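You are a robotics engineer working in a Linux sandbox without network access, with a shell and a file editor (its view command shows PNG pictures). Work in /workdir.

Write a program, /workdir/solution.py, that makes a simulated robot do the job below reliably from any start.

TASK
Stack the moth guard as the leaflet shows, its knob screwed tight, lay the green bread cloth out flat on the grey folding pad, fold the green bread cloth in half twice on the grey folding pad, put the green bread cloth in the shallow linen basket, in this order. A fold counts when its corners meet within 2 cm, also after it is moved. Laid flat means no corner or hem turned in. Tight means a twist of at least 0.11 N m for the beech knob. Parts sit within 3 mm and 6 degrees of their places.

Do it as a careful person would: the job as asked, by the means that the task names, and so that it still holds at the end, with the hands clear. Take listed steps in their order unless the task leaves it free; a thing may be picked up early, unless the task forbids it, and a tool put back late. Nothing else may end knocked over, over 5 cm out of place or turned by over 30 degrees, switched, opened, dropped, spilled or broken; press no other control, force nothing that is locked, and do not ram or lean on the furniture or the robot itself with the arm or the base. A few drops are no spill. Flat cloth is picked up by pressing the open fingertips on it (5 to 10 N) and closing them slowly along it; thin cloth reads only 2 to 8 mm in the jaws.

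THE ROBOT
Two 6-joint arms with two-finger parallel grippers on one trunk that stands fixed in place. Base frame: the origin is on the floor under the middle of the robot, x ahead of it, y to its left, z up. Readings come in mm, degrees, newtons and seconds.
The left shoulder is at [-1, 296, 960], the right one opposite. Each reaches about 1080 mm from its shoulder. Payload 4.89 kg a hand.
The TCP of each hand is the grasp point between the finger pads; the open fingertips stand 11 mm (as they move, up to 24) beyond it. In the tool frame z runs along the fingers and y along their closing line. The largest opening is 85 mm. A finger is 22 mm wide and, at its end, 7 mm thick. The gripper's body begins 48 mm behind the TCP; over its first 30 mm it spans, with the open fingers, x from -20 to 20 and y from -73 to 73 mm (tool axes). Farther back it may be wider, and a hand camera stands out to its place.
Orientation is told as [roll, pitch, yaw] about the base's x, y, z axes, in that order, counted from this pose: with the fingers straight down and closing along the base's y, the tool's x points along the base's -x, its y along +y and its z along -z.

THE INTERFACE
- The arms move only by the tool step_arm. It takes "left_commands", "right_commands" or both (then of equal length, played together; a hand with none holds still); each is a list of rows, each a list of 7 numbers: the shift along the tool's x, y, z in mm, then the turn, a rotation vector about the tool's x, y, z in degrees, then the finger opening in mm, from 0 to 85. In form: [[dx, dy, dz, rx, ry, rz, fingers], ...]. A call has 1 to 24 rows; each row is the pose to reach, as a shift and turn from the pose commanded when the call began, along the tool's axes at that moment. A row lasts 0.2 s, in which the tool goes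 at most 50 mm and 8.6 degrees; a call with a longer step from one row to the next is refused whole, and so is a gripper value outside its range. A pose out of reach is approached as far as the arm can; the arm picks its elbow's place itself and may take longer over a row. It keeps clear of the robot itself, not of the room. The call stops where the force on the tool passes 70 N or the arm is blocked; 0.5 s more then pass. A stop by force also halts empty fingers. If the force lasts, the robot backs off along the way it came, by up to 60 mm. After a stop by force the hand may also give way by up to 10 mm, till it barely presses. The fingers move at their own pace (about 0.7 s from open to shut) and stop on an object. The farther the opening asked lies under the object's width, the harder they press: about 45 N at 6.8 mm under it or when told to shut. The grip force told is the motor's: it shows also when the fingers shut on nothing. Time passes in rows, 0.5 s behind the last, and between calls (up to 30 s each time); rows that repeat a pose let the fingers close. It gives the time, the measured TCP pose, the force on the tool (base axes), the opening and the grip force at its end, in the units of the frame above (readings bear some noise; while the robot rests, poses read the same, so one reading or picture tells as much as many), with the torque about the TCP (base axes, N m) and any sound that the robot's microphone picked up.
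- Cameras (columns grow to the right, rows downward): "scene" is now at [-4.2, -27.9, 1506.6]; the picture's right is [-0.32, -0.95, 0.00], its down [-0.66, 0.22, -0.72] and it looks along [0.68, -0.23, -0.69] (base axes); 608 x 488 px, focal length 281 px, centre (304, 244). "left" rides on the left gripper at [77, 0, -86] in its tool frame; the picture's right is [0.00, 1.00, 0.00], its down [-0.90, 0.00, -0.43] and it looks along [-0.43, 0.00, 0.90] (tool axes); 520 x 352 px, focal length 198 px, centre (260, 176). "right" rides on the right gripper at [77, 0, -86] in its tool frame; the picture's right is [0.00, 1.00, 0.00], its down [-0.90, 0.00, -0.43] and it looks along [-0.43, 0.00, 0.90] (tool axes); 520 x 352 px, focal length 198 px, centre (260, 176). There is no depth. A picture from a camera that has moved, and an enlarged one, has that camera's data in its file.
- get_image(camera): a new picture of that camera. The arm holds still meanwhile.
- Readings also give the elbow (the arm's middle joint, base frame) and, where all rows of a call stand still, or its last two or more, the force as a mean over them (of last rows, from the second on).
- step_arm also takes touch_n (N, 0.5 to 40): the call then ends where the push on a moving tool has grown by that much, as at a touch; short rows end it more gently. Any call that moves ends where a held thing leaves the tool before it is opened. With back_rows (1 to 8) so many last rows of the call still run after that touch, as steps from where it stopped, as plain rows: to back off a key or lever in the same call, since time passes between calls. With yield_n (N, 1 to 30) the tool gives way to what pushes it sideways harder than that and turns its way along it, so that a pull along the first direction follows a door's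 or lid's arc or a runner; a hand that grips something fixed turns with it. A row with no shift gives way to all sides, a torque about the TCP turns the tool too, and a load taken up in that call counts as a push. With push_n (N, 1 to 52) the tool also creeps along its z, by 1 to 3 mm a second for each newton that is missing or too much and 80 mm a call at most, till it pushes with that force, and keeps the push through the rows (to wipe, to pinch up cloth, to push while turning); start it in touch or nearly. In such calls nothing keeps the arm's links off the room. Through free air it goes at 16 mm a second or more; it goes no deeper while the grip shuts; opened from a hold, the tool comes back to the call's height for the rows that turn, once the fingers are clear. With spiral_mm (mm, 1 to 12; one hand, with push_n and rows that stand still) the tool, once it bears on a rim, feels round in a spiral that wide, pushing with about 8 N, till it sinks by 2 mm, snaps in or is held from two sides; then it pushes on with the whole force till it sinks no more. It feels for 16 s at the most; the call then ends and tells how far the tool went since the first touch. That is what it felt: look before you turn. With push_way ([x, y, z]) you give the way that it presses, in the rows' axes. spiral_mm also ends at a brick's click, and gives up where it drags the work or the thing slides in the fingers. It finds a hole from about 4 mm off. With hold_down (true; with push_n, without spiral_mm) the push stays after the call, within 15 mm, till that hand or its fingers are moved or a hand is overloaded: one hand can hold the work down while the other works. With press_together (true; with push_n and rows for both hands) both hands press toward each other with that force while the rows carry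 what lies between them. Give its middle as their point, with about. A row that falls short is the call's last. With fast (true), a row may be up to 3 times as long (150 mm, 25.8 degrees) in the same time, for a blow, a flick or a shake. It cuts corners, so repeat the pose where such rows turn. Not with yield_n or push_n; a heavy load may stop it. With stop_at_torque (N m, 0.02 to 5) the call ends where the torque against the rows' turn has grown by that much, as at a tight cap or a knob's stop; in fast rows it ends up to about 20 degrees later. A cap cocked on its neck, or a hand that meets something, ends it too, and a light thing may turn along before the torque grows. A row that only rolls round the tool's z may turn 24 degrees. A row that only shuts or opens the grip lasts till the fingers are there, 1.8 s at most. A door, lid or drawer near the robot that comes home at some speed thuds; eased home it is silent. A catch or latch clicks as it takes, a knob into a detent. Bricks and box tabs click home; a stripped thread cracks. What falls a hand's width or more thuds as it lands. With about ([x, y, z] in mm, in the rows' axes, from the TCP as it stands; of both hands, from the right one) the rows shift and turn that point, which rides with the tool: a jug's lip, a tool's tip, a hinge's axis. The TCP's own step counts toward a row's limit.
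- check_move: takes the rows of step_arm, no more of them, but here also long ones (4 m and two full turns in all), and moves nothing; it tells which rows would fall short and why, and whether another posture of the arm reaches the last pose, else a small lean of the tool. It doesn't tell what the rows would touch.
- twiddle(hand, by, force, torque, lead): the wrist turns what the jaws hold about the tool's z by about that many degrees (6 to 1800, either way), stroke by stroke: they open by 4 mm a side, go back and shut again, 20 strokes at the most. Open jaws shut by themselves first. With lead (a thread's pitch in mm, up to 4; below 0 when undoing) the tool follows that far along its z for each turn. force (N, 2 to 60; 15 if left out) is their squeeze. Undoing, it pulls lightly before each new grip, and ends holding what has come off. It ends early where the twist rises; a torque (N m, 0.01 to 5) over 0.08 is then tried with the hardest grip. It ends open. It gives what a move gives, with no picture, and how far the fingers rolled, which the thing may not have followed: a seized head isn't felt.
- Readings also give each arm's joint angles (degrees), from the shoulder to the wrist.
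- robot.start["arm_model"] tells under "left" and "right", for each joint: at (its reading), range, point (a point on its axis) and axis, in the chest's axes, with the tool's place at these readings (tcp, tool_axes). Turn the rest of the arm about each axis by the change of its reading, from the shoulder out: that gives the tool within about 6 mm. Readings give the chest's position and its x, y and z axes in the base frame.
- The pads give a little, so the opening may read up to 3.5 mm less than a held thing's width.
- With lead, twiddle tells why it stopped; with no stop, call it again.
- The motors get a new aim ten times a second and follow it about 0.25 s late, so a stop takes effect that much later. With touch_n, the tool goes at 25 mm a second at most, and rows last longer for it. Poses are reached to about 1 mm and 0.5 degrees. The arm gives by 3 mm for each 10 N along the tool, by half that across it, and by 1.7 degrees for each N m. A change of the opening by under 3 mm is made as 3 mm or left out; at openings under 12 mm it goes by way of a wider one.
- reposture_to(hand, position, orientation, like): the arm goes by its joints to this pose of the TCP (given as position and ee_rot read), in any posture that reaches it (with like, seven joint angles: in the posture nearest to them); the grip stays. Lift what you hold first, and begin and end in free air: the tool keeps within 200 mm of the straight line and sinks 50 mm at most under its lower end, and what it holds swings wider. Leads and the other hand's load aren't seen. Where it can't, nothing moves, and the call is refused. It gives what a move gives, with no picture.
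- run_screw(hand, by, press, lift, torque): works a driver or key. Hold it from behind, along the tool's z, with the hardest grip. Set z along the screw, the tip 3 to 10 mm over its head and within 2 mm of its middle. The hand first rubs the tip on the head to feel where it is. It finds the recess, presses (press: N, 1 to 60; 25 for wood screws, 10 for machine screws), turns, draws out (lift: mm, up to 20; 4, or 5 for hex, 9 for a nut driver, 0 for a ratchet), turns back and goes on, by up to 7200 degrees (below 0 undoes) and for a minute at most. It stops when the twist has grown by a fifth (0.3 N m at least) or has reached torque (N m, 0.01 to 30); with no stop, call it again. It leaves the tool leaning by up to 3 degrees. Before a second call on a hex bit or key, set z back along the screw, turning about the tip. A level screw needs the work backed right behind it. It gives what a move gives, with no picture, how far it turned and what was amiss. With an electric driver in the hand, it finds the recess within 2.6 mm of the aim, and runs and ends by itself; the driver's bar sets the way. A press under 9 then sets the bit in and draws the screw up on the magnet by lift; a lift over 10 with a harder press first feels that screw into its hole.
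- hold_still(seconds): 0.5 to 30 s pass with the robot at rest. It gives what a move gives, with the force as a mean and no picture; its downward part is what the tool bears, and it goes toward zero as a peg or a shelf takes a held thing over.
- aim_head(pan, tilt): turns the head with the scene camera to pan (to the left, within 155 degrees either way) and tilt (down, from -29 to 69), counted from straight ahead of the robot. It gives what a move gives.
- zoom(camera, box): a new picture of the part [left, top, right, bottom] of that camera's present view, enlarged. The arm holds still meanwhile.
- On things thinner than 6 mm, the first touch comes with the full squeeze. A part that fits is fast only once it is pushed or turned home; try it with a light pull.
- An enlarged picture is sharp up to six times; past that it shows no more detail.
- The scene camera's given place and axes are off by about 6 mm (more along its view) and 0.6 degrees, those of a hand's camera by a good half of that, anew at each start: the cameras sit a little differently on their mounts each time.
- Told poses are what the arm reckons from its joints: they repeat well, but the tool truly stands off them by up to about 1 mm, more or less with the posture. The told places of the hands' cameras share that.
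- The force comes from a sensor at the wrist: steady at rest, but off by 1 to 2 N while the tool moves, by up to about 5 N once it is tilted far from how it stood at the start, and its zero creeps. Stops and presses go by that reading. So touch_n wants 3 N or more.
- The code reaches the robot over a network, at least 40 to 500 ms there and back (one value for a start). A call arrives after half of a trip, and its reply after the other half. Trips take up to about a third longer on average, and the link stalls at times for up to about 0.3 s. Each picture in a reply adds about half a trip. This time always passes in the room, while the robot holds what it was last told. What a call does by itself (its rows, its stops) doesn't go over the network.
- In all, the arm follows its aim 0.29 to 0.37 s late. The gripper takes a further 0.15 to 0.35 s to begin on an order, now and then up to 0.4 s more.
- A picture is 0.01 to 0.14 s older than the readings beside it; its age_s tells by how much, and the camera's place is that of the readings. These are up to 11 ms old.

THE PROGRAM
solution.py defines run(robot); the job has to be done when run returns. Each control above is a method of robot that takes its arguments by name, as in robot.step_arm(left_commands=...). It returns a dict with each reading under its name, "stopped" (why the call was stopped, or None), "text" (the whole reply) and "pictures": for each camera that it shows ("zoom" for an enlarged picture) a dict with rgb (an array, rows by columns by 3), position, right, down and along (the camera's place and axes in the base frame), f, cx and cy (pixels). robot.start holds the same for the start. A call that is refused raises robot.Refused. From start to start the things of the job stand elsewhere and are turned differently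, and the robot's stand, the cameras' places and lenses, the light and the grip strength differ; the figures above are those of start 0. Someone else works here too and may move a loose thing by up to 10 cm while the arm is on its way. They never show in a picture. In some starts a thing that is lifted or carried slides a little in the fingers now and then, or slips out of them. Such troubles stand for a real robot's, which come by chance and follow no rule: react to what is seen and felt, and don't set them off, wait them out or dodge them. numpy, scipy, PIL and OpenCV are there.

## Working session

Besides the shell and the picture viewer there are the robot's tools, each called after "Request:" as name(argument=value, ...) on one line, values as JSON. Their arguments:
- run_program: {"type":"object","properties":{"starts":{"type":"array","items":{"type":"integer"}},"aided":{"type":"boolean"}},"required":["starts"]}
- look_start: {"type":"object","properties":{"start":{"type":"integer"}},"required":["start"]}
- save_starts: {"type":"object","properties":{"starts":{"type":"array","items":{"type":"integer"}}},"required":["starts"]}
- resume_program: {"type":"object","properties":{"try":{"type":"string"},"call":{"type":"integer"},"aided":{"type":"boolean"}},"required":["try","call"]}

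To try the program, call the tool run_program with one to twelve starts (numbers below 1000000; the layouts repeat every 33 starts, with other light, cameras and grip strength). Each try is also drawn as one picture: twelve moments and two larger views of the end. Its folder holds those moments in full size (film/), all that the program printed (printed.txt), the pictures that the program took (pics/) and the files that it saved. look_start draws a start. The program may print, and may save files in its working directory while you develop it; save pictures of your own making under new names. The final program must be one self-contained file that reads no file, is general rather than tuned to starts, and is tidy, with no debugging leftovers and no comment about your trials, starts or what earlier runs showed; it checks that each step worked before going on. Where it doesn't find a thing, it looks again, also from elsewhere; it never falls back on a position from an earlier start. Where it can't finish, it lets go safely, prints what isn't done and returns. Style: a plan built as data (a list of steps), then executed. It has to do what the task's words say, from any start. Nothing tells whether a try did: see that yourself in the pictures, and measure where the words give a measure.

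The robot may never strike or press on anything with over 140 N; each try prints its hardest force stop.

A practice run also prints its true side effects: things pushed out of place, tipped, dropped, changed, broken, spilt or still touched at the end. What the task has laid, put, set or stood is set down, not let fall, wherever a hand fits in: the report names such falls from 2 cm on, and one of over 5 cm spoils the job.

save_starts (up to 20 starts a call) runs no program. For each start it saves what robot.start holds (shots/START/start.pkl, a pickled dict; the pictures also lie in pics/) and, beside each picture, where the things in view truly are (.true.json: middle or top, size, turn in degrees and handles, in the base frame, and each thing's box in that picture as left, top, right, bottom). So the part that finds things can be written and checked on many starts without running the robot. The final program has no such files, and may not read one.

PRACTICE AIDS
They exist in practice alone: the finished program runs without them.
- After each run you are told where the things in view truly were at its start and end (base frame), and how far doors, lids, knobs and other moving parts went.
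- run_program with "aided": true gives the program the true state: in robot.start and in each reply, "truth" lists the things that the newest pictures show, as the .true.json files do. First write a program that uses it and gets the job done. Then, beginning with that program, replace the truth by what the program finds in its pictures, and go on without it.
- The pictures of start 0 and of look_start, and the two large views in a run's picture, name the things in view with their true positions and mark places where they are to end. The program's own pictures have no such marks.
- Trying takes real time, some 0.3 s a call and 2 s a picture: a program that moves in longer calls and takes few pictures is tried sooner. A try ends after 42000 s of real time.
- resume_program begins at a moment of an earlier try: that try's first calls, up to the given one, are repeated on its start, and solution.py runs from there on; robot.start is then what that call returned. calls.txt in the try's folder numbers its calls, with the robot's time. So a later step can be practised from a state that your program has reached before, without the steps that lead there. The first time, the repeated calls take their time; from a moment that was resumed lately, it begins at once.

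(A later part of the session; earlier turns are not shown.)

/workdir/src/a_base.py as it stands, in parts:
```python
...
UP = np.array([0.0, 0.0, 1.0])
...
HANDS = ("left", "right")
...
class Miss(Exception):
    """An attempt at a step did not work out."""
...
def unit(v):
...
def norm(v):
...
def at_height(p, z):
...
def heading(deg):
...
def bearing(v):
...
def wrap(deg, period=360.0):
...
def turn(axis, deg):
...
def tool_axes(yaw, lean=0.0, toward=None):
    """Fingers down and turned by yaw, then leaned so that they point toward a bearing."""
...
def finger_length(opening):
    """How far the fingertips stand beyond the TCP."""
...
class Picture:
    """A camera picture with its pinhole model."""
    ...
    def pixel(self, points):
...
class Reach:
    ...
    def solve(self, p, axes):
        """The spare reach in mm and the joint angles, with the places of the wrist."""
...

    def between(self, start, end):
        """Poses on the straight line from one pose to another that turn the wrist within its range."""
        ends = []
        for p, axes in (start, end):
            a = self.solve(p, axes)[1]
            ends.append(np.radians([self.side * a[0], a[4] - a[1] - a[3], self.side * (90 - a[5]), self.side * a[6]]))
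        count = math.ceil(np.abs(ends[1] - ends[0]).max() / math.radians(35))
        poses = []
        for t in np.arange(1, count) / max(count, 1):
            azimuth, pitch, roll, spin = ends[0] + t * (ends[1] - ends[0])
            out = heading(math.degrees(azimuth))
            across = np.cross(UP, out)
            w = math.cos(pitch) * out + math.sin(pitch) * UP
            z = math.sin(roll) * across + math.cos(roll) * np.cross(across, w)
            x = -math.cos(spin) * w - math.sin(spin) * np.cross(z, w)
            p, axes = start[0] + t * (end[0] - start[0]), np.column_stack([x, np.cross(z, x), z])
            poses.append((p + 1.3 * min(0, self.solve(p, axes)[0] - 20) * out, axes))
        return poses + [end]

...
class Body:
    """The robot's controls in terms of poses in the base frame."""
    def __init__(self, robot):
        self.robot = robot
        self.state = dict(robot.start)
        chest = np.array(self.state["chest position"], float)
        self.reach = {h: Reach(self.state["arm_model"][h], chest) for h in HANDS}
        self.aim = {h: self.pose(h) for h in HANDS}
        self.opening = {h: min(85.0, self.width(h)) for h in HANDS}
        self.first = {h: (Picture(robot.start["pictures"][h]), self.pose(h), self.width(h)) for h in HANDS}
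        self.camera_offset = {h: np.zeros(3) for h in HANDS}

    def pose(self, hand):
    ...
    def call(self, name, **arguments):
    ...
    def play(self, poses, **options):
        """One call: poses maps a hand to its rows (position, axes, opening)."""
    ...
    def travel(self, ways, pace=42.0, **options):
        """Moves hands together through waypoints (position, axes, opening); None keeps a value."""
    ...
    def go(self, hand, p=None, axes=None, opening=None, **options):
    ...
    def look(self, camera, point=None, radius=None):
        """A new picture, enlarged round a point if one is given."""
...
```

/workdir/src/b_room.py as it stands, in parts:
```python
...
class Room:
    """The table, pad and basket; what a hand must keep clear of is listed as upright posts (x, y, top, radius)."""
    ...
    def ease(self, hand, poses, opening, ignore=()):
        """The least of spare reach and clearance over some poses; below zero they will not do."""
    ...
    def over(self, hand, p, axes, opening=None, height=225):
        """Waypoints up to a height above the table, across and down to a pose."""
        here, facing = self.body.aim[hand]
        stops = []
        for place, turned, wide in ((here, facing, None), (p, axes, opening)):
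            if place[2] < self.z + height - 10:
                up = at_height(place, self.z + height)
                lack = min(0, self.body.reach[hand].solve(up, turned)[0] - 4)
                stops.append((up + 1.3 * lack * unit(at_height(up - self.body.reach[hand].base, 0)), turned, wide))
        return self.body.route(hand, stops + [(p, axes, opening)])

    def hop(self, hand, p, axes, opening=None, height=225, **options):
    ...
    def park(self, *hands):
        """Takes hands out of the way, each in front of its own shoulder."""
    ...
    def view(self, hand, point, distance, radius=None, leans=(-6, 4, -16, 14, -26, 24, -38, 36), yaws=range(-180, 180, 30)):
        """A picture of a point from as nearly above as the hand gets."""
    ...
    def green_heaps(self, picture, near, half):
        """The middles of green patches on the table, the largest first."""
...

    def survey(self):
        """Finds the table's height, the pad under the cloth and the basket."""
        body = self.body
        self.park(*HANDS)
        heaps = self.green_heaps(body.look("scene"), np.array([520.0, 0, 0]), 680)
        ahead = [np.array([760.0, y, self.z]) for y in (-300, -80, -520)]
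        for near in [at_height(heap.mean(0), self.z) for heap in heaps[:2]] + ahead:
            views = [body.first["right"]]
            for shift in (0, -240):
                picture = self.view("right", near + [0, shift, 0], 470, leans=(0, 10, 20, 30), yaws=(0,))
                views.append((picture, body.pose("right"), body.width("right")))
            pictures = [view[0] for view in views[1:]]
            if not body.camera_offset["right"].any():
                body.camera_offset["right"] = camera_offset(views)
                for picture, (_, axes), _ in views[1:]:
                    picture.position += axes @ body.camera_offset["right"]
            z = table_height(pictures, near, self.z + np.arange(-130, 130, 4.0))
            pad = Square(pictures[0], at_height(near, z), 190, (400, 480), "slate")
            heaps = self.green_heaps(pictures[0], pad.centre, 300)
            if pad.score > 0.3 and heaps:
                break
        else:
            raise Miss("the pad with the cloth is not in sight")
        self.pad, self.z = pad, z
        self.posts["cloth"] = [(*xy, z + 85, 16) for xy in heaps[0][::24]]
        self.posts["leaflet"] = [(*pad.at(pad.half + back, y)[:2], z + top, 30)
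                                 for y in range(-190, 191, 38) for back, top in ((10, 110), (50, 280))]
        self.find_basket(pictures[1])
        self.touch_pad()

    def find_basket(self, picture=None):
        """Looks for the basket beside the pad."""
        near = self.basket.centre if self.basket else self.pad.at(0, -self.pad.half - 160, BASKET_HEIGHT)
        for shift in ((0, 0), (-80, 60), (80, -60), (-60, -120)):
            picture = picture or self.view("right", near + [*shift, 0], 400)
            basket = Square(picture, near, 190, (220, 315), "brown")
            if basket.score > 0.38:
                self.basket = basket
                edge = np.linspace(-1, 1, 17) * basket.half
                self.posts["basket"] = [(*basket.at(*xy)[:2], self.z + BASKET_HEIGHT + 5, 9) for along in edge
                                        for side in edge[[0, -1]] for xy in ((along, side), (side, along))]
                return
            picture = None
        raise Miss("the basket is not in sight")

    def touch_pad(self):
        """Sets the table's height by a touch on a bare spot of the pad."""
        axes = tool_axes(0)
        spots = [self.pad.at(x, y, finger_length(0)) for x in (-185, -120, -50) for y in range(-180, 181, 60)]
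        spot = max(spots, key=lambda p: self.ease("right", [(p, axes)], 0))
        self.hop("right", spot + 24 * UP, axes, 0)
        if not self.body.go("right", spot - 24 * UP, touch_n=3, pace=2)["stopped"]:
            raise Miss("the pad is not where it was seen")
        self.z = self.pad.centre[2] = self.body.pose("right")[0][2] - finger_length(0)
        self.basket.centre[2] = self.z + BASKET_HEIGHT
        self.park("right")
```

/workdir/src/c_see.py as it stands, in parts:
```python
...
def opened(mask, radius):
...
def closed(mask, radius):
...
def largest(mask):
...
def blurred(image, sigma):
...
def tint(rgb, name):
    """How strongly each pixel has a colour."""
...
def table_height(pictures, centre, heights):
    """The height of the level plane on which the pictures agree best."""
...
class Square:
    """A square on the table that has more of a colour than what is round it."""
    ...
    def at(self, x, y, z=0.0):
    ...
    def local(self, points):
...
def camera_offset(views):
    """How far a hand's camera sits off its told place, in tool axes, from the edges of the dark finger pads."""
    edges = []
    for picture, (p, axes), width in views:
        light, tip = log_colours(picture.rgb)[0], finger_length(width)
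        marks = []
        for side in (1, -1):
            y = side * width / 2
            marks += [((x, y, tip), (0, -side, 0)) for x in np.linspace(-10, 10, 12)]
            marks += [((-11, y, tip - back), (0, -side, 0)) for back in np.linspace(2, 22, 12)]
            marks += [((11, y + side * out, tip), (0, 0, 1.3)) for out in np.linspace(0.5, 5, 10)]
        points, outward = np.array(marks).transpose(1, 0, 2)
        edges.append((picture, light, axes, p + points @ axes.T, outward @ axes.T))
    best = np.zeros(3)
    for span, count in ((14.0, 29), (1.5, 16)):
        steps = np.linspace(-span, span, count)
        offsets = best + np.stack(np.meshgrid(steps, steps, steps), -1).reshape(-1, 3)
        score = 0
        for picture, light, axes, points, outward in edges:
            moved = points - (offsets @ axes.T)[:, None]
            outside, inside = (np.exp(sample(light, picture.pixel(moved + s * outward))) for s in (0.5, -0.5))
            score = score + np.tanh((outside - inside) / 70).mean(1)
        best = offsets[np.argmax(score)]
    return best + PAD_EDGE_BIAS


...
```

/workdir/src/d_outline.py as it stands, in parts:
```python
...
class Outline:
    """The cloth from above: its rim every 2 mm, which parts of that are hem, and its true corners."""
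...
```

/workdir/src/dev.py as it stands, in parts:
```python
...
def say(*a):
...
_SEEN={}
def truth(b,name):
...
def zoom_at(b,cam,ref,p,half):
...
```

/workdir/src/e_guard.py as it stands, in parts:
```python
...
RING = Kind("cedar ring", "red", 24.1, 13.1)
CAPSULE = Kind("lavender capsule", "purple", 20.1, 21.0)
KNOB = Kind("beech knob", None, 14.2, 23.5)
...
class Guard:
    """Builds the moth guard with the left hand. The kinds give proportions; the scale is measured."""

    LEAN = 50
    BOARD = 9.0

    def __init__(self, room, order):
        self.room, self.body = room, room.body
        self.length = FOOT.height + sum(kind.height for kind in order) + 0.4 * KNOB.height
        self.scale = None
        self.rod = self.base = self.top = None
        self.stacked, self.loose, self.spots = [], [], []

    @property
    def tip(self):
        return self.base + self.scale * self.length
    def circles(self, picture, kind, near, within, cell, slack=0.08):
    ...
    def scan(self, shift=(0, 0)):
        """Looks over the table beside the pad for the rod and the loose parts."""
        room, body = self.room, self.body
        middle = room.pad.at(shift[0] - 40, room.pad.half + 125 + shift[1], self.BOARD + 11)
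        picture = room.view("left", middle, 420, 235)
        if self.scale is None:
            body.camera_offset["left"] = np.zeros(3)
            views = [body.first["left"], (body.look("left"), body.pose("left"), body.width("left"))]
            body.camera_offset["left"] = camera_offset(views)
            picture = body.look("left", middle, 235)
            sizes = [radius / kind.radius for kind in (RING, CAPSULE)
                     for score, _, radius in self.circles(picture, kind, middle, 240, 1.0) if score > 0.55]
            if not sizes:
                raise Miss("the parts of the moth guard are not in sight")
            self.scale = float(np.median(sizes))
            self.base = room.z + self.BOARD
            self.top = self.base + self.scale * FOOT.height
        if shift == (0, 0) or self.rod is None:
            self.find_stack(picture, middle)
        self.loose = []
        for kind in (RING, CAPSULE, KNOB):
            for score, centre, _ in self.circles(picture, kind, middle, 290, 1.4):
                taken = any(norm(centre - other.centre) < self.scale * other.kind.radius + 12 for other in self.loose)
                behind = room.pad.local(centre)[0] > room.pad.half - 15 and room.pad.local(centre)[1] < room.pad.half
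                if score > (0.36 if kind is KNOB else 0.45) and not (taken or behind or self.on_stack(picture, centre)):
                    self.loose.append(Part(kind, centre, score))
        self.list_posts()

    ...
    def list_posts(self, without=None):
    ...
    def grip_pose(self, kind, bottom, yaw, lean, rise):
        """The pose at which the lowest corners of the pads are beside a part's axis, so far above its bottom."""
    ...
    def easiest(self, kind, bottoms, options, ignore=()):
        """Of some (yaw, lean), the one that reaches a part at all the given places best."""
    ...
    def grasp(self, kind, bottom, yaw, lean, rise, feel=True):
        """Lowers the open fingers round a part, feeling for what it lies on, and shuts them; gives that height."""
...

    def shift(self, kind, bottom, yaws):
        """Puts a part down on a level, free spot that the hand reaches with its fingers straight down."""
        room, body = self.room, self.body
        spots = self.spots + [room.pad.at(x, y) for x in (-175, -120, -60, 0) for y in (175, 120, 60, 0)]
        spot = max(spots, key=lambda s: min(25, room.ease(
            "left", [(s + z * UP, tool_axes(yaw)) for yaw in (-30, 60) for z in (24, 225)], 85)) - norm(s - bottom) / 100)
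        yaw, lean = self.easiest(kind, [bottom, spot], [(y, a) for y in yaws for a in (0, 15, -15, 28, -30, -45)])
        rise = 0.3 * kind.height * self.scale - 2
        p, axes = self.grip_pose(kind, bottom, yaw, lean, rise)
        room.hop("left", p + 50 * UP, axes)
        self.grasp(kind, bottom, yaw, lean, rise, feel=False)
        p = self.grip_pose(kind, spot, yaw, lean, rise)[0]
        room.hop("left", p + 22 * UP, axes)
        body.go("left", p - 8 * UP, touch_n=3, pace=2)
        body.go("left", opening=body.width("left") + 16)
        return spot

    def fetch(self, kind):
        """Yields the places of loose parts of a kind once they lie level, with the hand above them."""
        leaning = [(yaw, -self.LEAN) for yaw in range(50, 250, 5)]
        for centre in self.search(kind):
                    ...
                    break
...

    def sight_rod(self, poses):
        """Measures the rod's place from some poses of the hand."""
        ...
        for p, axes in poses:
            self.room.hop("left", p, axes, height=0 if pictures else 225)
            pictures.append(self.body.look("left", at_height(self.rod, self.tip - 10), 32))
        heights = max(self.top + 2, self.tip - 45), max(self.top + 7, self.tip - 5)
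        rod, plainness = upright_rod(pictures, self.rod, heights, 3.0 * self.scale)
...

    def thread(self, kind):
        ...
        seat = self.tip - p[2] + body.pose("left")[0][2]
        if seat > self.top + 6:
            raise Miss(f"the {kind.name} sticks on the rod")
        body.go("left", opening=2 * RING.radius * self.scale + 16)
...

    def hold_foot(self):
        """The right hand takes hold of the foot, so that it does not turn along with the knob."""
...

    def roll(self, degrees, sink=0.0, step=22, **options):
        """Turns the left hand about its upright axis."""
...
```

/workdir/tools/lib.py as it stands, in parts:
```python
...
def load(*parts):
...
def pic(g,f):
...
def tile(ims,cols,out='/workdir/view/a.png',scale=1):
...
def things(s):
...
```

View /workdir/view/a.png

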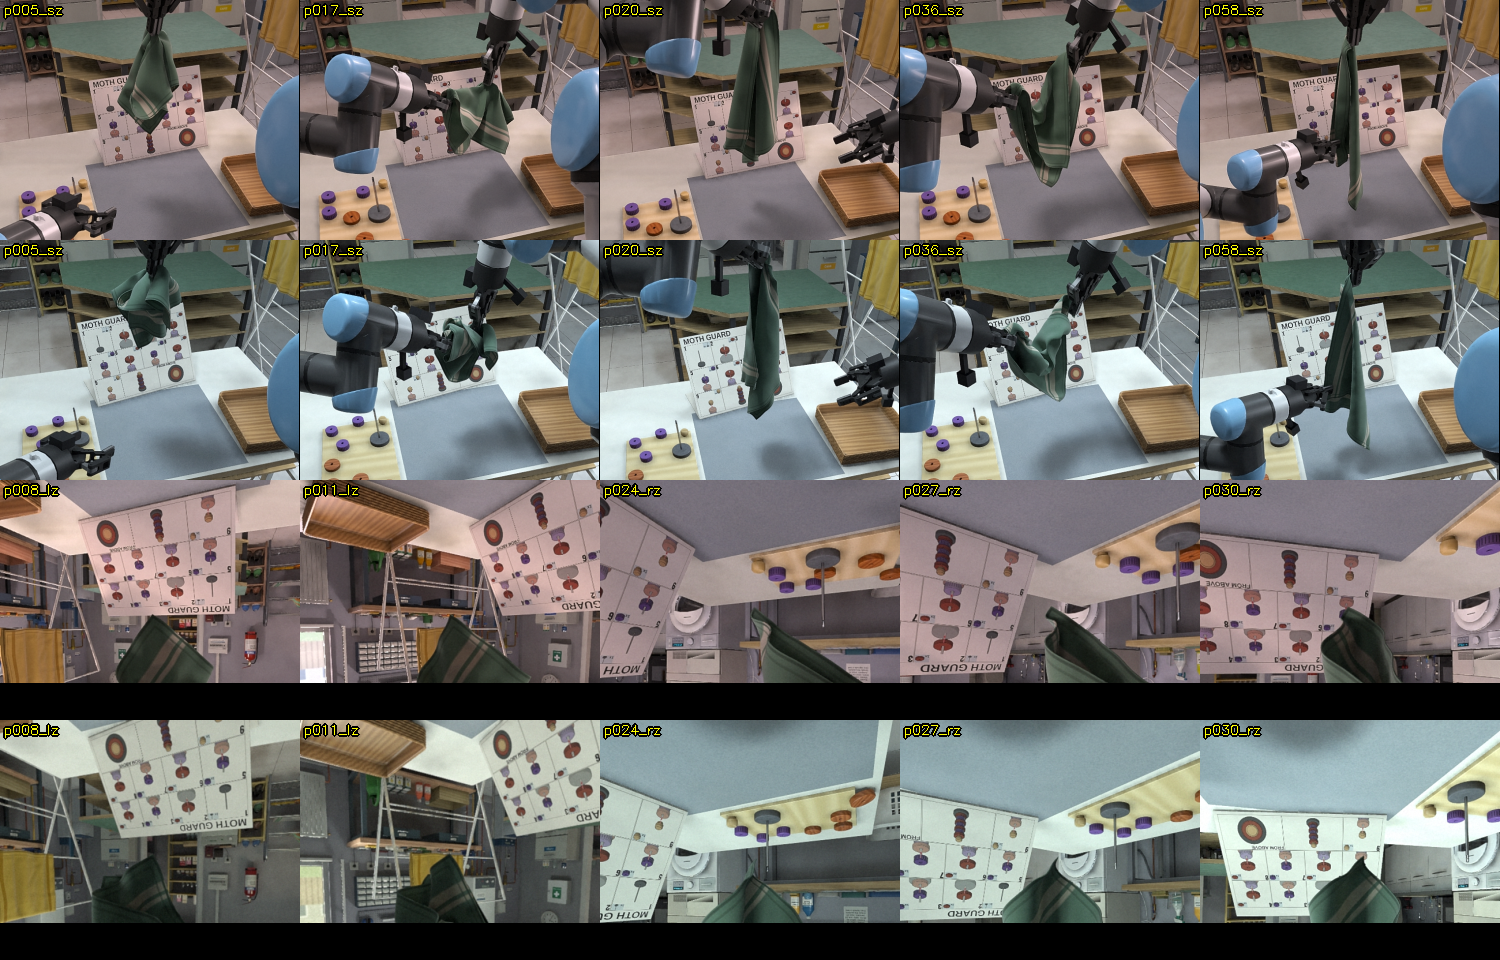

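```bash
cd /workdir && ls runs | head -30 | tr '\n' ' '; python3 tools/mont.py 6 260 $(ls runs/00[4-8]*/p*_rz.png | head -30); ls runs/00[4-8]*/p*_rz.png | head -30 | sed 's/runs.//' | tr '\n' ' '
```

```text
002_start1 004_start0 006_start11 007_start0 007_start10 007_start13 007_start3 008_start10 008_start13 008_start28 008_start3 009_start12 009_start27 009_start28 009_start3 010_start0 010_start12 010_start3 011_start12 012_start12 013_start12 014_start133 014_start35 016_start133 008_start10/p010_rz.png 008_start10/p023_rz.png 008_start10/p036_rz.png 008_start10/p056_rz.png 008_start13/p010_rz.png 008_start13/p023_rz.png 008_start13/p036_rz.png 008_start13/p049_rz.png 008_start28/p010_rz.png 008_start28/p023_rz.png 008_start28/p036_rz.png 008_start28/p049_rz.png 008_start3/p010_rz.png 008_start3/p023_rz.png 008_start3/p036_rz.png 008_start3/p049_rz.png 
```

View /workdir/view/a.png

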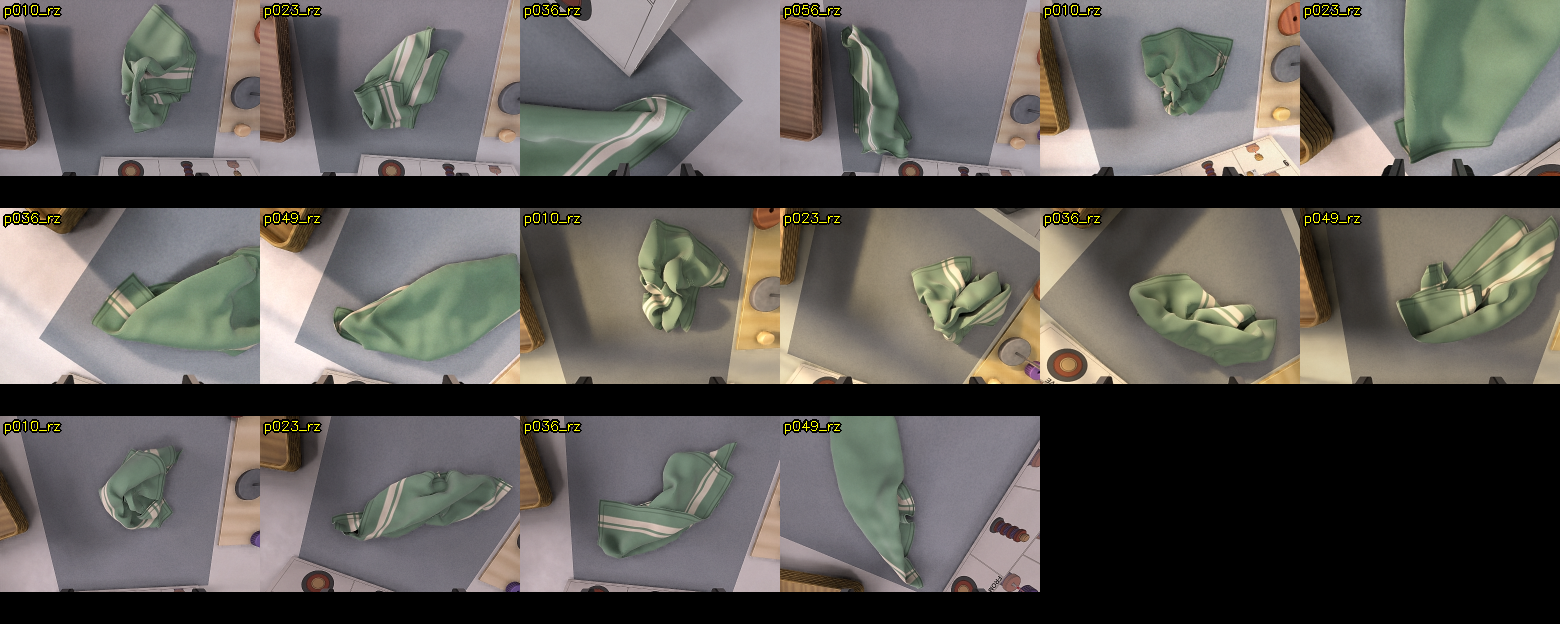

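```bash
cd /workdir && python3 - <<'E'
import re
def sub(f,a,b,n=1):
    s=open(f).read(); assert s.count(a)>=1,(f,a); open(f,'w').write(s.replace(a,b) if n==0 else s.replace(a,b,n))
A,B,C,G='src/a_base.py','src/b_room.py','src/c_see.py','src/e_guard.py'
sub(A,'''    def between(self, start, end):''','''    def nearest(self, p, axes, spare=4):
        """The place, drawn toward the shoulder as far as it is out of reach."""
        return p + 1.3 * min(0, self.solve(p, axes)[0] - spare) * unit(at_height(p - self.base, 0))

    def between(self, start, end):''')
sub(A,'''poses.append((p + 1.3 * min(0, self.solve(p, axes)[0] - 20) * out, axes))''','''poses.append((self.nearest(p, axes, 20), axes))''')
sub(A,'''        self.first = {h: (Picture(robot.start["pictures"][h]), self.pose(h), self.width(h)) for h in HANDS}
''','''        self.first = {h: (Picture(robot.start["pictures"][h]), self.pose(h), self.width(h)) for h in HANDS}
''')
sub(B,'''                up = at_height(place, self.z + height)
                lack = min(0, self.body.reach[hand].solve(up, turned)[0] - 4)
                stops.append((up + 1.3 * lack * unit(at_height(up - self.body.reach[hand].base, 0)), turned, wide))
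''','''                stops.append((self.body.reach[hand].nearest(at_height(place, self.z + height), turned), turned, wide))
''')
s=open(B).read()
i=s.index('    def survey(self):'); j=s.index('    def find_basket')
s=s[:i]+'''    def calibrate(self):
        """Finds where the hand cameras sit, from their own fingers seen against several backgrounds."""
        body = self.body
        self.park(*HANDS)
        views = {h: [body.first[h]] for h in HANDS}
        body.camera_offset = {h: np.zeros(3) for h in HANDS}
        for yaw in (110, 55, -50, 0):
            body.travel({h: [(None, tool_axes(yaw * body.reach[h].side), 85)] for h in HANDS})
            for hand in HANDS:
                views[hand].append((body.look(hand), body.pose(hand), body.width(hand)))
        body.camera_offset = {h: camera_offset(views[h]) for h in HANDS}

    def survey(self):
        """Finds the table's height, the pad under the cloth and the basket."""
        self.park(*HANDS)
        heaps = self.green_heaps(self.body.look("scene"), np.array([520.0, 0, 0]), 680)
        ahead = [np.array([760.0, y, self.z]) for y in (-300, -80, -520)]
        for near in [at_height(heap.mean(0), self.z) for heap in heaps[:2]] + ahead:
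            pictures = [self.view("right", near + [0, y, 0], 470, leans=(0, 10, 20, 30), yaws=(0,)) for y in (0, -240)]
            z = table_height(pictures, near, self.z + np.arange(-130, 130, 4.0))
            pad = Square(pictures[0], at_height(near, z), 190, (390, 490), "slate")
            heaps = self.green_heaps(pictures[0], pad.centre, 300)
            if pad.score > 0.3 and heaps:
                break
        else:
            raise Miss("the pad with the cloth is not in sight")
        self.posts["cloth"] = [(*xy, z + 85, 16) for xy in heaps[0][::24]]
        self.z = z
        self.z = self.touch(pad)
        pad = self.pad = Square(pictures[0], at_height(pad.centre, self.z), 40, (390, 490), "slate")
        self.posts["leaflet"] = [(*pad.at(pad.half + back, y)[:2], self.z + top, 30)
                                 for y in range(-304, 305, 38) for back, top in ((0, 110), (45, 280))]
        self.find_basket(pictures[1])
        self.park("right")

'''+s[j:]
i=s.index('    def touch_pad')
s=s[:i]+'''    def touch(self, pad):
        """The pad's height, felt on a bare spot."""
        axes = tool_axes(0)
        spots = [pad.at(x, y, finger_length(0)) for x in (-180, -120, -50) for y in range(-120, 121, 40)]
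        spot = max(spots, key=lambda p: self.ease("right", [(p, axes)], 0))
        self.hop("right", spot + 24 * UP, axes, 0)
        if not self.body.go("right", spot - 48 * UP, touch_n=3, pace=2)["stopped"]:
            raise Miss("the pad is not where it was seen")
        return self.body.pose("right")[0][2] - finger_length(0)
'''
open(B,'w').write(s)
sub(C,'''            score = score + np.tanh((outside - inside) / 70).mean(1)
        best = offsets[np.argmax(score)]''','''            score = score + np.tanh((outside - inside) / 70).reshape(len(offsets), 2, -1).mean(2)
        best = offsets[np.argmax(score.min(1) + score.mean(1))]''')
sub(G,'''            body.camera_offset["left"] = np.zeros(3)
            views = [body.first["left"], (body.look("left"), body.pose("left"), body.width("left"))]
            body.camera_offset["left"] = camera_offset(views)
            picture = body.look("left", middle, 235)
''','')
sub(G,'''        room, body = self.room, self.body
        middle = room.pad.at(shift''','''        room = self.room
        middle = room.pad.at(shift''')
sub(G,'''behind = room.pad.local(centre)[0] > room.pad.half - 15 and room.pad.local(centre)[1] < room.pad.half''','''behind = room.pad.local(centre)[0] > room.pad.half - 40 and room.pad.local(centre)[1] < 330''')
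sub(G,'''"""Yields the places of loose parts of a kind once they lie level, with the hand above them."""''','''"""Brings the hand over a loose part that lies level; gives its place and the hand's yaw and lean."""''')
sub(G,'''            self.room.hop("left", p, axes, height=0 if pictures else 225)''','''            self.room.hop("left", self.body.reach["left"].nearest(p, axes), axes, height=0 if pictures else 225)''')
sub(G,'''        if seat > self.top + 6:
            raise Miss(f"the {kind.name} sticks on the rod")''','''        if abs(seat - self.top) > 6:
            raise Miss(f"the {kind.name} has not come to rest on the stack")''')
sub(G,'''        self.stacked, self.loose, self.spots = [], [], []
''','''        self.stacked, self.loose, self.spots = [], [], []
        self.capped = False
''')
s=open(G).read()
i=s.index('    def shift(self'); j=s.index("        yaw, lean = self.easiest(kind, [bottom, spot]")
s=s[:i]+'''    def free_spot(self, near):
        """A level, free spot that the hand reaches with its fingers straight down."""
        spots = self.spots + [self.room.pad.at(x, y) for x in (-175, -120, -60, 0) for y in (175, 120, 60, 0)]
        return max(spots, key=lambda s: min(25, self.room.ease(
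            "left", [(s + z * UP, tool_axes(yaw)) for yaw in (-30, 60) for z in (24, 225)], 85)) - norm(s - near) / 100)

    def shift(self, kind, bottom, yaws):
        """Puts a part down on a free spot."""
        room, body, spot = self.room, self.body, self.free_spot(bottom)
'''+s[j:]
i=s.index('    def roll(self')
s=s[:i]+'''    def roll(self, degrees, pitch=0.0, opening=None, **options):
        """Turns the left hand about its upright axis; with an opening, it lets go for the turn and shuts after it."""
        p, axes = self.body.aim["left"]
        angles = np.linspace(0, degrees, math.ceil(abs(degrees) / 23) + 1)
        rows = [(p + angle / 360 * pitch * UP, turn(UP, angle) @ axes, opening or 0) for angle in angles]
        return self.body.play({"left": rows + [(*rows[-1][:2], 0)] if opening else rows[1:]}, **options)

    def set_knob(self):
        """Centres the knob in the jaws by two grips across each other and sets it on the rod."""
        room, body = self.room, self.body
        bottom = self.fetch(KNOB)[0]
        rise, width = 0.25 * KNOB.height * self.scale, 2 * KNOB.radius * self.scale
        yaw = bearing(self.rod - body.reach["left"].base) + 75
        if room.ease("left", [(bottom + z * UP, tool_axes(y)) for y in (yaw, yaw + 90) for z in (24, 225)], 50) < 8:
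            bottom = self.shift(KNOB, bottom, range(-180, 180, 15))
        room.hop("left", *self.grip_pose(KNOB, bottom, yaw + 90, 0, 50))
        self.grasp(KNOB, bottom, yaw + 90, 0, rise)
        self.roll(-90, opening=width + 18)
        if abs(body.width("left") - width) > 3:
            raise Miss("the knob is not upright in the jaws")
        p = self.over_rod()
        body.go("left", p - 24 * UP)
        if not body.go("left", p - 42 * UP, touch_n=4, pace=1)["stopped"]:
            raise Miss("the knob has missed the rod")

    def over_rod(self):
        """With the foot held by the right hand, gives the left hand's place for a knob 40 mm above its seat."""
        yaw = bearing(self.rod - self.body.reach["left"].base) + 75
        p = self.grip_pose(KNOB, at_height(self.rod, self.top + 40), yaw, 0, 0.25 * KNOB.height * self.scale)[0]
        self.sight_rod([(p, tool_axes(yaw + turned)) for turned in (80, 0)])
        self.hold_foot()
        self.sight_rod([(p, tool_axes(yaw + turned)) for turned in (0, 80)])
        return at_height(self.rod, p[2])

    def screw_knob(self):
        """Runs the knob down the thread, tightens it and feels that it sits on the stack."""
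        body, width = self.body, 2 * KNOB.radius * self.scale
        if self.capped:
            self.scan()
            body.go("left", self.over_rod() - 36 * UP)
            body.go("left", opening=0)
        else:
            self.set_knob()
        lowest = self.grip_pose(KNOB, at_height(self.rod, self.top), 0, 0, 3.5)[0][2]
        for _ in range(18):
            p = body.aim["left"][0]
            stroke = max(10, 165 + body.state["left_joint angles"][6])
            if self.roll(-stroke, self.PITCH * (p[2] > lowest), stop_at_torque=0.07)["stopped"]:
                reply = body.call("twiddle", hand="left", by=240, torque=self.TWIST, lead=self.PITCH)
                body.aim["left"], body.opening["left"] = body.pose("left"), body.width("left")
                if "torque asked" in (reply["stopped"] or ""):
                    break
                body.go("left", p, tool_axes(body.state["left_ee_rot"][2]))
            self.roll(165 - body.state["left_joint angles"][6], opening=width + 9)
            self.capped = abs(body.width("left") - width) < 3
            if not self.capped:
                raise Miss("the knob has come off the rod")
        else:
            raise Miss("the knob does not get tight")
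        self.capped = True
        crown = at_height(self.rod, self.top + KNOB.height * self.scale + finger_length(0))
        body.travel({"left": [(crown + 12 * UP, None, None), (None, None, 0)]})
        body.go("left", crown - 6 * UP, touch_n=3, pace=1.5)
        if abs(body.pose("left")[0][2] - crown[2]) > 4.5:
            raise Miss("the knob does not sit on the stack")
        self.top = self.tip + 0.6 * KNOB.height * self.scale
        self.loose = []
        self.list_posts()
        self.let_go()

    def let_go(self):
        """Sets down what the left hand holds, frees the foot and takes both hands away."""
        room, body = self.room, self.body
        p, axes = body.aim["left"]
        holding = body.opening["left"] == 0 and body.width("left") > 8
        if holding and self.capped:
            body.go("left", opening=body.width("left") + 16)
        body.go("left", body.reach["left"].nearest(at_height(p, max(p[2], room.z + 225)), axes))
        p, facing = body.aim["right"]
        if p[2] < room.z + 100:
            body.travel({"right": [(None, None, 85), (p + 12 * UP - 70 * facing[:, 2], None, None)]}, pace=14)
        room.park("right")
        if holding and not self.capped:
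            spot = self.free_spot(body.aim["left"][0]) - 20 * axes[:, 2]
            room.hop("left", spot + 50 * UP, axes)
            body.go("left", spot - 10 * UP, touch_n=3, pace=3)
            body.go("left", opening=min(85, body.width("left") + 16))
        room.park("left")
'''
s=s.replace('''    BOARD = 9.0
''','''    BOARD = 9.0
    PITCH = 1.0
    TWIST = 0.18
''')
s=s.replace('''        heights = max(self.top + 2''','''        if self.capped:
            face = at_height(self.rod, self.top + 0.8 * KNOB.height * self.scale)
            seen = [circle[1] for picture in pictures for circle in self.circles(picture, KNOB, face, 14, 0.4)[:1]]
            if len(seen) < 2:
                raise Miss("the knob is not where it was")
            self.rod = at_height(np.mean(seen, 0), 0)
            return
        heights = max(self.top + 2''')
open(G,'w').write(s)
E
cat > tools/sub.py <<'E'
def sub(f,a,b):
    f='/workdir/'+f; s=open(f).read(); assert s.count(a)==1,(f,a,s.count(a)); open(f,'w').write(s.replace(a,b))
def cut(f,a,b,new):
    f='/workdir/'+f; s=open(f).read(); i=s.index(a); j=s.index(b,i+1) if b else len(s); open(f,'w').write(s[:i]+new+s[j:])
E
python3 - <<'E'
import sys; sys.path.insert(0,'/workdir/tools')
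from lib import *
g=load('a_base.py','c_see.py'); globals().update(g)
ims=[]
for s in (27,12,28,3):
    fs=sorted(glob.glob(f'/workdir/runs/009_start{s}/p*_[lr]z.png'))
    for f in fs[0:1]+fs[2:3]+fs[4:5]:
        p=pic(g,f); t=blurred(tint(p.rgb,'green'),1.5)
        ims+=[p.rgb,np.clip(t*500+60,0,255).astype(np.uint8)]
tile(ims,6,scale=0.5)
E
```

```text
(no output)
```

View /workdir/view/a.png

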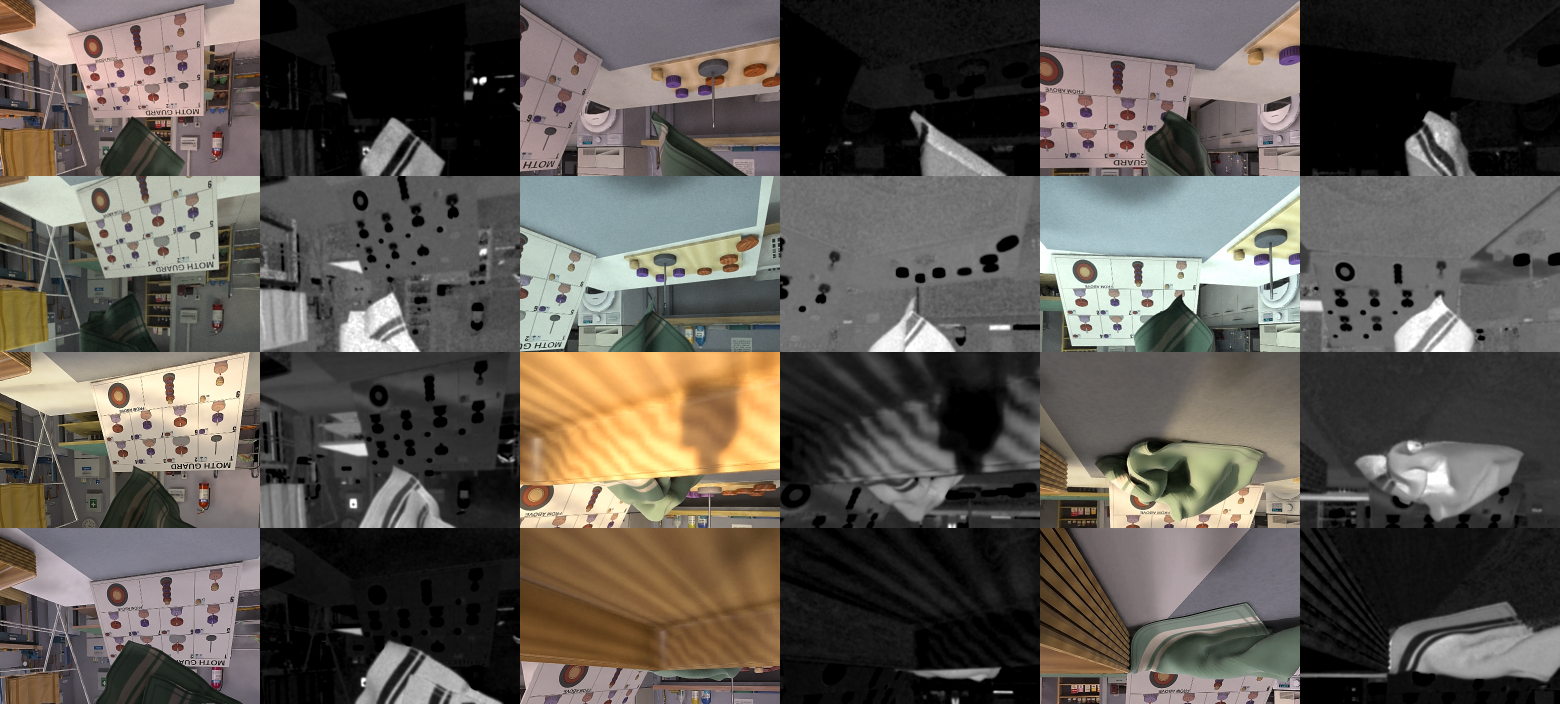

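```bash
cd /workdir && cat >> src/d_outline.py <<'E'


def hanging_cloth(pictures, grip, floor):
    """The points, 3 mm apart, at which all the pictures show cloth hanging under a grip."""
    steps = np.arange(-132, 133, 3.0)
    points = np.stack(np.meshgrid(grip[0] + steps, grip[1] + steps, np.arange(floor, grip[2] - 30, 3.0)), -1)
    filled, views = np.ones(points.shape[:3], bool), np.zeros(points.shape[:3], int)
    for picture in pictures:
        green = tint(picture.rgb, "green")
        cloth = closed(opened(green - np.median(green[picture.free]) > 0.13, 1) & picture.free, 6)
        pixels = np.rint(picture.pixel(points[filled])).astype(int)
        column, row = np.clip(pixels, 0, picture.size - 1).T
        seen = (pixels[:, 0] == column) & (pixels[:, 1] == row) & picture.free[row, column]
        views[filled] += seen
        filled[filled] = cloth[row, column] | ~seen
    return points[largest(filled & (views == len(pictures)))]
E
cat > src/f_cloth.py <<'E'


# ---------------------------------------------------------------- the cloth

class Cloth:
    """Handles the cloth. Hands are placed by their tips; a hand's yaw is the way in which the cloth leaves it."""

    TIP = 20.0
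    SIDES = {"left": 1, "right": -1}

    def __init__(self, room):
        self.room, self.body = room, room.body
        self.side = 325.0

    def tip(self, hand):
        p, axes = self.body.aim[hand]
        return p + self.TIP * axes[:, 2]

    def holds(self, hand):
        return self.body.opening[hand] == 0 and self.body.width(hand) > 1.0

    def check_hold(self, *hands):
        if not all(map(self.holds, hands)):
            raise Miss("the cloth has slipped from the jaws")

    def stance(self, hand, tip, yaw, opening=30):
        """The least leaning pose that brings a hand's tip to a place, and how easy it is."""
        radial, options = bearing(tip - self.body.reach[hand].base), []
        for lean in range(0, 73, 4):
            for aside in (0, 20, -20, 40) if lean else (0,):
                axes = tool_axes(yaw, lean, radial + aside)
                pose = tip - self.TIP * axes[:, 2], axes
                options.append((pose, self.room.ease(hand, [pose], opening)))
                if options[-1][1] > 6:
                    return options[-1]
        return max(options, key=lambda option: option[1])

    def carry(self, *stops, **options):
        """Moves through stops that map hands to (tip, yaw)."""
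        ways = {hand: [(*self.stance(hand, *stop[hand])[0], None) for stop in stops] for hand in stops[0]}
        return self.body.travel(ways, **options)

    def abreast(self, middle, span, yaw, splay=45):
        """A stop with both hands side by side, facing a bearing."""
        return {hand: (middle + side * span / 2 * heading(yaw + 90), yaw - side * splay)
                for hand, side in self.SIDES.items()}

    def overview(self):
        room = self.room
        return Outline(room.view("right", room.pad.at(-15, 0), 450, 250, yaws=(0,)), room.pad.at(0, 0, 5))

    def grab_heap(self):
        """The right hand takes the cloth wherever it is thickest."""
        room, body = self.room, self.body
        outline = self.overview()
        if outline.area < 3000:
            raise Miss("the cloth is not in sight")
        depth = ndimage.distance_transform_edt(outline.mask)
        inner = outline.plan.xy[depth > 0.8 * depth.max()]
        place = at_height(random.choice(inner), room.z)
        p, axes = self.stance("right", place + 25 * UP, random.uniform(-30, 60), 60)[0]
        room.hop("right", p + 70 * UP, axes, 56)
        body.travel({"right": [(p + 25 * UP, None, None)] + [(p - z * UP, None, None) for z in range(-20, 36, 4)]},
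                    touch_n=3)
        body.go("right", opening=0, push_n=5)
        self.check_hold("right")

    def take_lowest(self, taker, holder, height):
        """One hand lifts the cloth and the other takes its lowest point; gives the length between them."""
        room, body = self.room, self.body
        place = room.pad.at(-110, 40)
        yaw = bearing(place - body.reach[taker].base) - 18 * self.SIDES[taker]

        def before(turned):
            return place + 270 * UP - 160 * heading(yaw + turned), tool_axes(yaw + turned, 66)
        self.carry({holder: (place + height * UP, -45 * self.SIDES[holder])})
        room.hop(taker, *before(0), 85)
        for _ in range(4):
            self.check_hold(holder)
            pictures = []
            for turned in (-27, 27, 0):
                body.go(taker, *before(turned), 85)
                pictures.append(body.look(taker))
            points = hanging_cloth(pictures, self.tip(holder), room.z + 70)
            if len(points) < 100:
                raise Miss("the cloth does not hang from the hand")
            lowest = points[:, 2].min()
            if lowest < room.z + 165:
                body.go(holder, body.aim[holder][0] + (room.z + 210 - lowest) * UP)
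                continue
            goal = points[np.abs(points[:, 2] - lowest - 22) < 6].mean(0)
            axes = max((tool_axes(yaw + turned, lean) for turned in (0, 15, -15) for lean in (72, 62)), key=lambda a: min(
                6, room.ease(taker, [(goal - back * a[:, 2], a) for back in (6, 110)], 70)))
            body.travel({taker: [(goal - 110 * axes[:, 2] - 50 * UP, axes, 70), (goal - 6 * axes[:, 2] - 45 * UP, None, None),
                                 (goal - 6 * axes[:, 2], None, None), (None, None, None), (None, None, 0)]}, pace=30)
            if self.holds(taker):
                return norm(self.tip(holder) - self.tip(taker))
            body.travel({taker: [(None, None, 70), (goal - 110 * axes[:, 2] - 50 * UP, None, None)]})
        raise Miss("the lowest corner of the cloth eludes the jaws")

    def hand_over(self, holder, span):
        """Both hands come level and one lets go."""
        room, body = self.room, self.body
        self.carry(self.abreast(room.pad.at(-110, 40 + 50 * self.SIDES[holder], 560), min(span - 15, 220), room.pad.yaw, 70))
        body.go(holder, opening=85)
        room.park(holder)

    def stretch(self, middle, yaw, splay=45):
        """Lifts the cloth by both grips and draws it taut between them; gives their distance."""
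        span = min(norm(self.tip("left") - self.tip("right")) - 25, 380)
        self.carry(self.abreast(middle, span, yaw, splay), pace=32)
        self.check_hold(*HANDS)
        self.carry(self.abreast(middle, min(span + 200, 1.45 * self.side), yaw, splay), pace=4.5, touch_n=3)
        self.check_hold(*HANDS)
        return norm(self.tip("left") - self.tip("right")) - 6

    def lay(self, end, yaw, length, splay=45):
        """Stretches the cloth and lays it down so that it trails from the hands toward a bearing."""
        first = end + (length - 25) * heading(yaw)
        facing = wrap(yaw, 180)
        span = self.stretch(at_height((first + end) / 2, self.room.z + length + 70), facing, splay)
        path = [(first, length + 40), (first, length), ((first + end) / 2, length / 2 + 5), (end, 14)]
        self.carry(*(self.abreast(p + z * UP, span, facing, splay) for p, z in path), pace=22)
        return span

    def pinch(self, places, opening=44):
        """Presses open fingers on the cloth and shuts them; places maps hands to (place, yaw)."""
        room, body = self.room, self.body
        for hand, (place, yaw) in places.items():
            p, axes = self.stance(hand, at_height(place, room.z + 4), yaw, opening)[0]
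            room.hop(hand, p + 30 * UP, axes, opening)
            body.go(hand, p - 12 * UP, touch_n=4, pace=3)
            body.go(hand, opening=0, push_n=6, push_way=(-UP @ axes).tolist())
            self.check_hold(hand)

    def release(self, *hands):
        body = self.body
        body.travel({h: [(None, None, 40), (body.aim[h][0] + 60 * UP, None, None)] for h in hands}, pace=20)

    def next_corner(self, outline):
        """Where to pinch the corner at the other end of the hem that leaves the left hand on the robot's side."""
        held = self.tip("left")[:2]
        offsets = outline.rim - held
        apart = np.linalg.norm(offsets, axis=1)
        angles = np.degrees(np.arctan2(offsets[:, 1], offsets[:, 0]))
        way = heading(angles[apart > 0.6 * apart.max()].min() - 35)[:2]
        tip = outline.rim[np.argmax(offsets @ way)]
        for corner in outline.corners:
            if norm(corner.tip - tip) < 25:
                return corner.tip + 34 * corner.inward, bearing(corner.inward)
        near = outline.plan.xy[outline.mask & (np.linalg.norm(outline.plan.xy - tip, axis=-1) < 45)]
        inward = unit(near.mean(0) - tip)
        return tip + 34 * inward, bearing(inward)

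    def spread(self):
        room, pad = self.room, self.room.pad
        room.posts.pop("cloth", None)
        self.grab_heap()
        self.hand_over("right", self.take_lowest("left", "right", 540))
        if self.take_lowest("right", "left", 650) < 1.17 * self.side:
            self.hand_over("left", 300)
            self.hand_over("right", self.take_lowest("left", "right", 650))
            self.take_lowest("right", "left", 650)
        self.lay(pad.at(-15, 10), pad.yaw + 220, 0.72 * self.side, 80)
        self.release("right")
        self.pinch({"right": self.next_corner(self.overview())})
        yaw = pad.yaw + 10
        self.lay(pad.at(-10, 0) - (self.side / 2 - 15) * heading(yaw), yaw, self.side - 15)
        self.release(*HANDS)
        room.park("left")
        self.overview()
E
cat > exp/common.py <<'E'
def setup(robot):
    b=Body(robot); room=Room(b)
    for n in('grey folding pad','basket','moth guard foot','green bread cloth'): truth(b,n)
    room.calibrate(); say('offset',*b.camera_offset.values())
    room.survey()
    for n,q in(('grey folding pad',room.pad),('basket',room.basket)):
        t=truth(b,n); t=min(t,key=lambda t:norm(t['top']-q.centre)) if t else None
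        say(n,q.centre,q.score,*([q.centre-t['top'],wrap(q.yaw-t['yaw'],90),2*q.half-t['size'][0]] if t else []))
    f=truth(b,'moth guard foot'); c=f[0]['centre'] if f else room.pad.at(-45,275)
    room.posts['guard']=[(*c[:2],room.z+25,35),(*c[:2],room.z+175,26)]
    b.scene=Picture(robot.start['pictures']['scene'])
    return b,room
def _wrapm(cls,name,after):
    f=getattr(cls,name)
    def g(self,*a,**k):
        r=f(self,*a,**k); after(self,r,*a); return r
    setattr(cls,name,g)
def snap(s,tag,z=250):
    zoom_at(s.body,'scene',s.body.scene,s.room.pad.at(-40,0,z),330)
    t=truth(s.body,'green bread cloth')
    if not t: return say(tag)
    t=t[0]; c=np.array(t['own_corners']); loc=np.c_[s.room.pad.local(c),c[:,2]-s.room.z].round()
    say(tag,'open',t['lies_open'],loc,*[f"{h[0]}:{np.argmin(np.linalg.norm(c-s.tip(h),axis=1))}/{np.linalg.norm(c-s.tip(h),axis=1).min():.0f} w{s.body.width(h)} g{s.body.state[h+'_grip_force']}" for h in HANDS if s.body.opening[h]==0])
E
cat > exp/c1.py <<'E'
_hc=hanging_cloth
def hanging_cloth(*a):
    r=_hc(*a); t=_SEEN.get('green bread cloth')
    if len(r) and t:
        c=np.array(t[0]['own_corners']); say('hull',len(r),r[r[:,2]<r[:,2].min()+4].mean(0)-c[np.argmin(c[:,2])])
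    return r
_wrapm(Cloth,'take_lowest',lambda s,r,*a:snap(s,f'took {a[0]} {r:.0f}',350))
_wrapm(Cloth,'stretch',lambda s,r,*a:snap(s,f'stretch {r:.0f}'))
_wrapm(Cloth,'lay',lambda s,r,*a:snap(s,'laid',50))
_wrapm(Cloth,'pinch',lambda s,r,*a:snap(s,'pinched',50))
def run(robot):
    b,room=setup(robot); C=Cloth(room)
    k=truth(b,'beech knob')
    if k and k[0]['tilt']>30:
        G=Guard(room,[RING,CAPSULE]*3+[RING]); G.scan(); c=np.array(k[0]['centre']); bottom=at_height(c,room.z+9)
        say([(p.kind.name[-4:],round(p.score,2),p.centre.round()) for p in G.loose if p.kind is KNOB])
        for yaw in (150,110):
            room.hop('left',*G.grip_pose(KNOB,bottom,yaw,-50,60),85); b.look('left',c,40)
        room.park('left'); room.posts.pop('parts')
    try:
        C.spread(); snap(C,'end',0)
    except Miss as e:
        say('MISS',e); snap(C,'end')
E
tools/mk.sh src/a_base.py src/c_see.py src/d_outline.py src/b_room.py src/e_guard.py src/f_cloth.py src/dev.py exp/common.py exp/c1.py
cat > /tmp/t.py <<'E'
import sys,time; sys.path.insert(0,'tools')
from lib import *
g=load('a_base.py','c_see.py','d_outline.py','b_room.py','f_cloth.py'); globals().update(g)
class R: pass
for s in (0,1,2,3,11,12,13,27,28):
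    r=R(); r.start=pickle.load(open(f'shots/{s}/start.pkl','rb')); b=Body(r); room=Room(b)
    T=things(s); t=T['moth guard board'][0]; yaw=t['yaw']+90; room.z=t['centre'][2]-4
    pad=Square.__new__(Square); pad.centre=at_height(np.array(t['centre'])+heading(yaw)*45-heading(yaw+90)*346,room.z); pad.yaw=yaw; pad.half=220; pad.x,pad.y=heading(yaw),heading(yaw+90); room.pad=pad
    c=T['moth guard foot'][0]['centre']; room.posts['guard']=[(*c[:2],room.z+25,35),(*c[:2],room.z+175,26)]
    room.posts["leaflet"] = [(*pad.at(pad.half + back, y)[:2], room.z + top, 30) for y in range(-304, 305, 38) for back, top in ((0, 110), (45, 280))]
    C=Cloth(room); o=[]; t0=time.time()
    def st(stop): 
        return '/'.join(f"{np.degrees(np.arccos(-p[1][2,2])):.0f}{'' if e>0 else '!%d'%e}" for p,e in (C.stance(h,*stop[h]) for h in stop))
    place=pad.at(-110,40)
    o.append(st({'left':(place+650*UP,-45),'right':(place+650*UP,45)}))
    for h in HANDS:
        y=bearing(place-b.reach[h].base)-18*C.SIDES[h]
        o.append(str([int(room.ease(h,[(place+270*UP-160*heading(y+k),tool_axes(y+k,66))],85)) for k in(-27,27)]+[int(room.ease(h,[(place+150*UP,tool_axes(y,72))],70))]))
    for end,y,L,sp,splay in ((pad.at(-15,10),yaw+220,234,420,80),(pad.at(-10,0)-147*heading(yaw+10),yaw+10,310,280,45)):
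        first=end+(L-25)*heading(y)
        o+=[st(C.abreast(p+z*UP,sp,wrap(y,180),splay)) for p,z in[(first,L+40),((first+end)/2,L/2+5),(end,14)]]+['|']
    print(s,pad.centre.round(),*o,round(time.time()-t0,1))
E
python3 /tmp/t.py
```

```text
0 [ 777. -400.  742.] 72/12 [10, 187, 79] [134, 6, 64] 4/0 0/0 0/0 | 60/12 20/0 0/0 | 0.0
1 [ 771. -335.  744.] 60/16 [7, 192, 79] [136, 5, 65] 0/0 0/0 0/0 | 44/8 8/0 0/0 | 0.0
2 [ 768. -400.  744.] 72/12 [10, 186, 79] [135, 7, 62] 0/0 0/0 0/0 | 60/8 20/0 0/0 | 0.0
3 [ 824. -214.  739.] 52/24 [5, 181, 79] [141, 0, 77] 0/0 0/0 0/0 | 32/24 0/0 0/0 | 0.0
11 [ 869. -297.  741.] 72/24 [10, 178, 75] [145, 0, 79] 4/0 0/0 0/8 | 52/32 16/0 0/0 | 0.0
12 [ 832. -182.  743.] 48/24 [4, 180, 79] [146, 0, 79] 0/0 0/0 0/0 | 28/28 0/0 0/0 | 0.0
13 [ 853. -331.  738.] 72!0/24 [11, 169, 66] [139, 0, 76] 8/nan 0/nan 0/4 | 52/28 16/0 0/0 | 0.0
27 [ 854. -253.  735.] 60/24 [8, 181, 79] [141, 0, 79] 0/0 0/0 0/4 | 44/28 8/0 0/0 | 0.0
28 [ 854. -179.  750.] 52/32 [5, 186, 79] [155, 0, 79] 0/0 0/0 0/4 | 36/32 0/0 0/0 | 0.0/tmp/t.py:13: RuntimeWarning: invalid value encountered in arccos
  return '/'.join(f"{np.degrees(np.arccos(-p[1][2,2])):.0f}{'' if e>0 else '!%d'%e}" for p,e in (C.stance(h,*stop[h]) for h in stop))
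```

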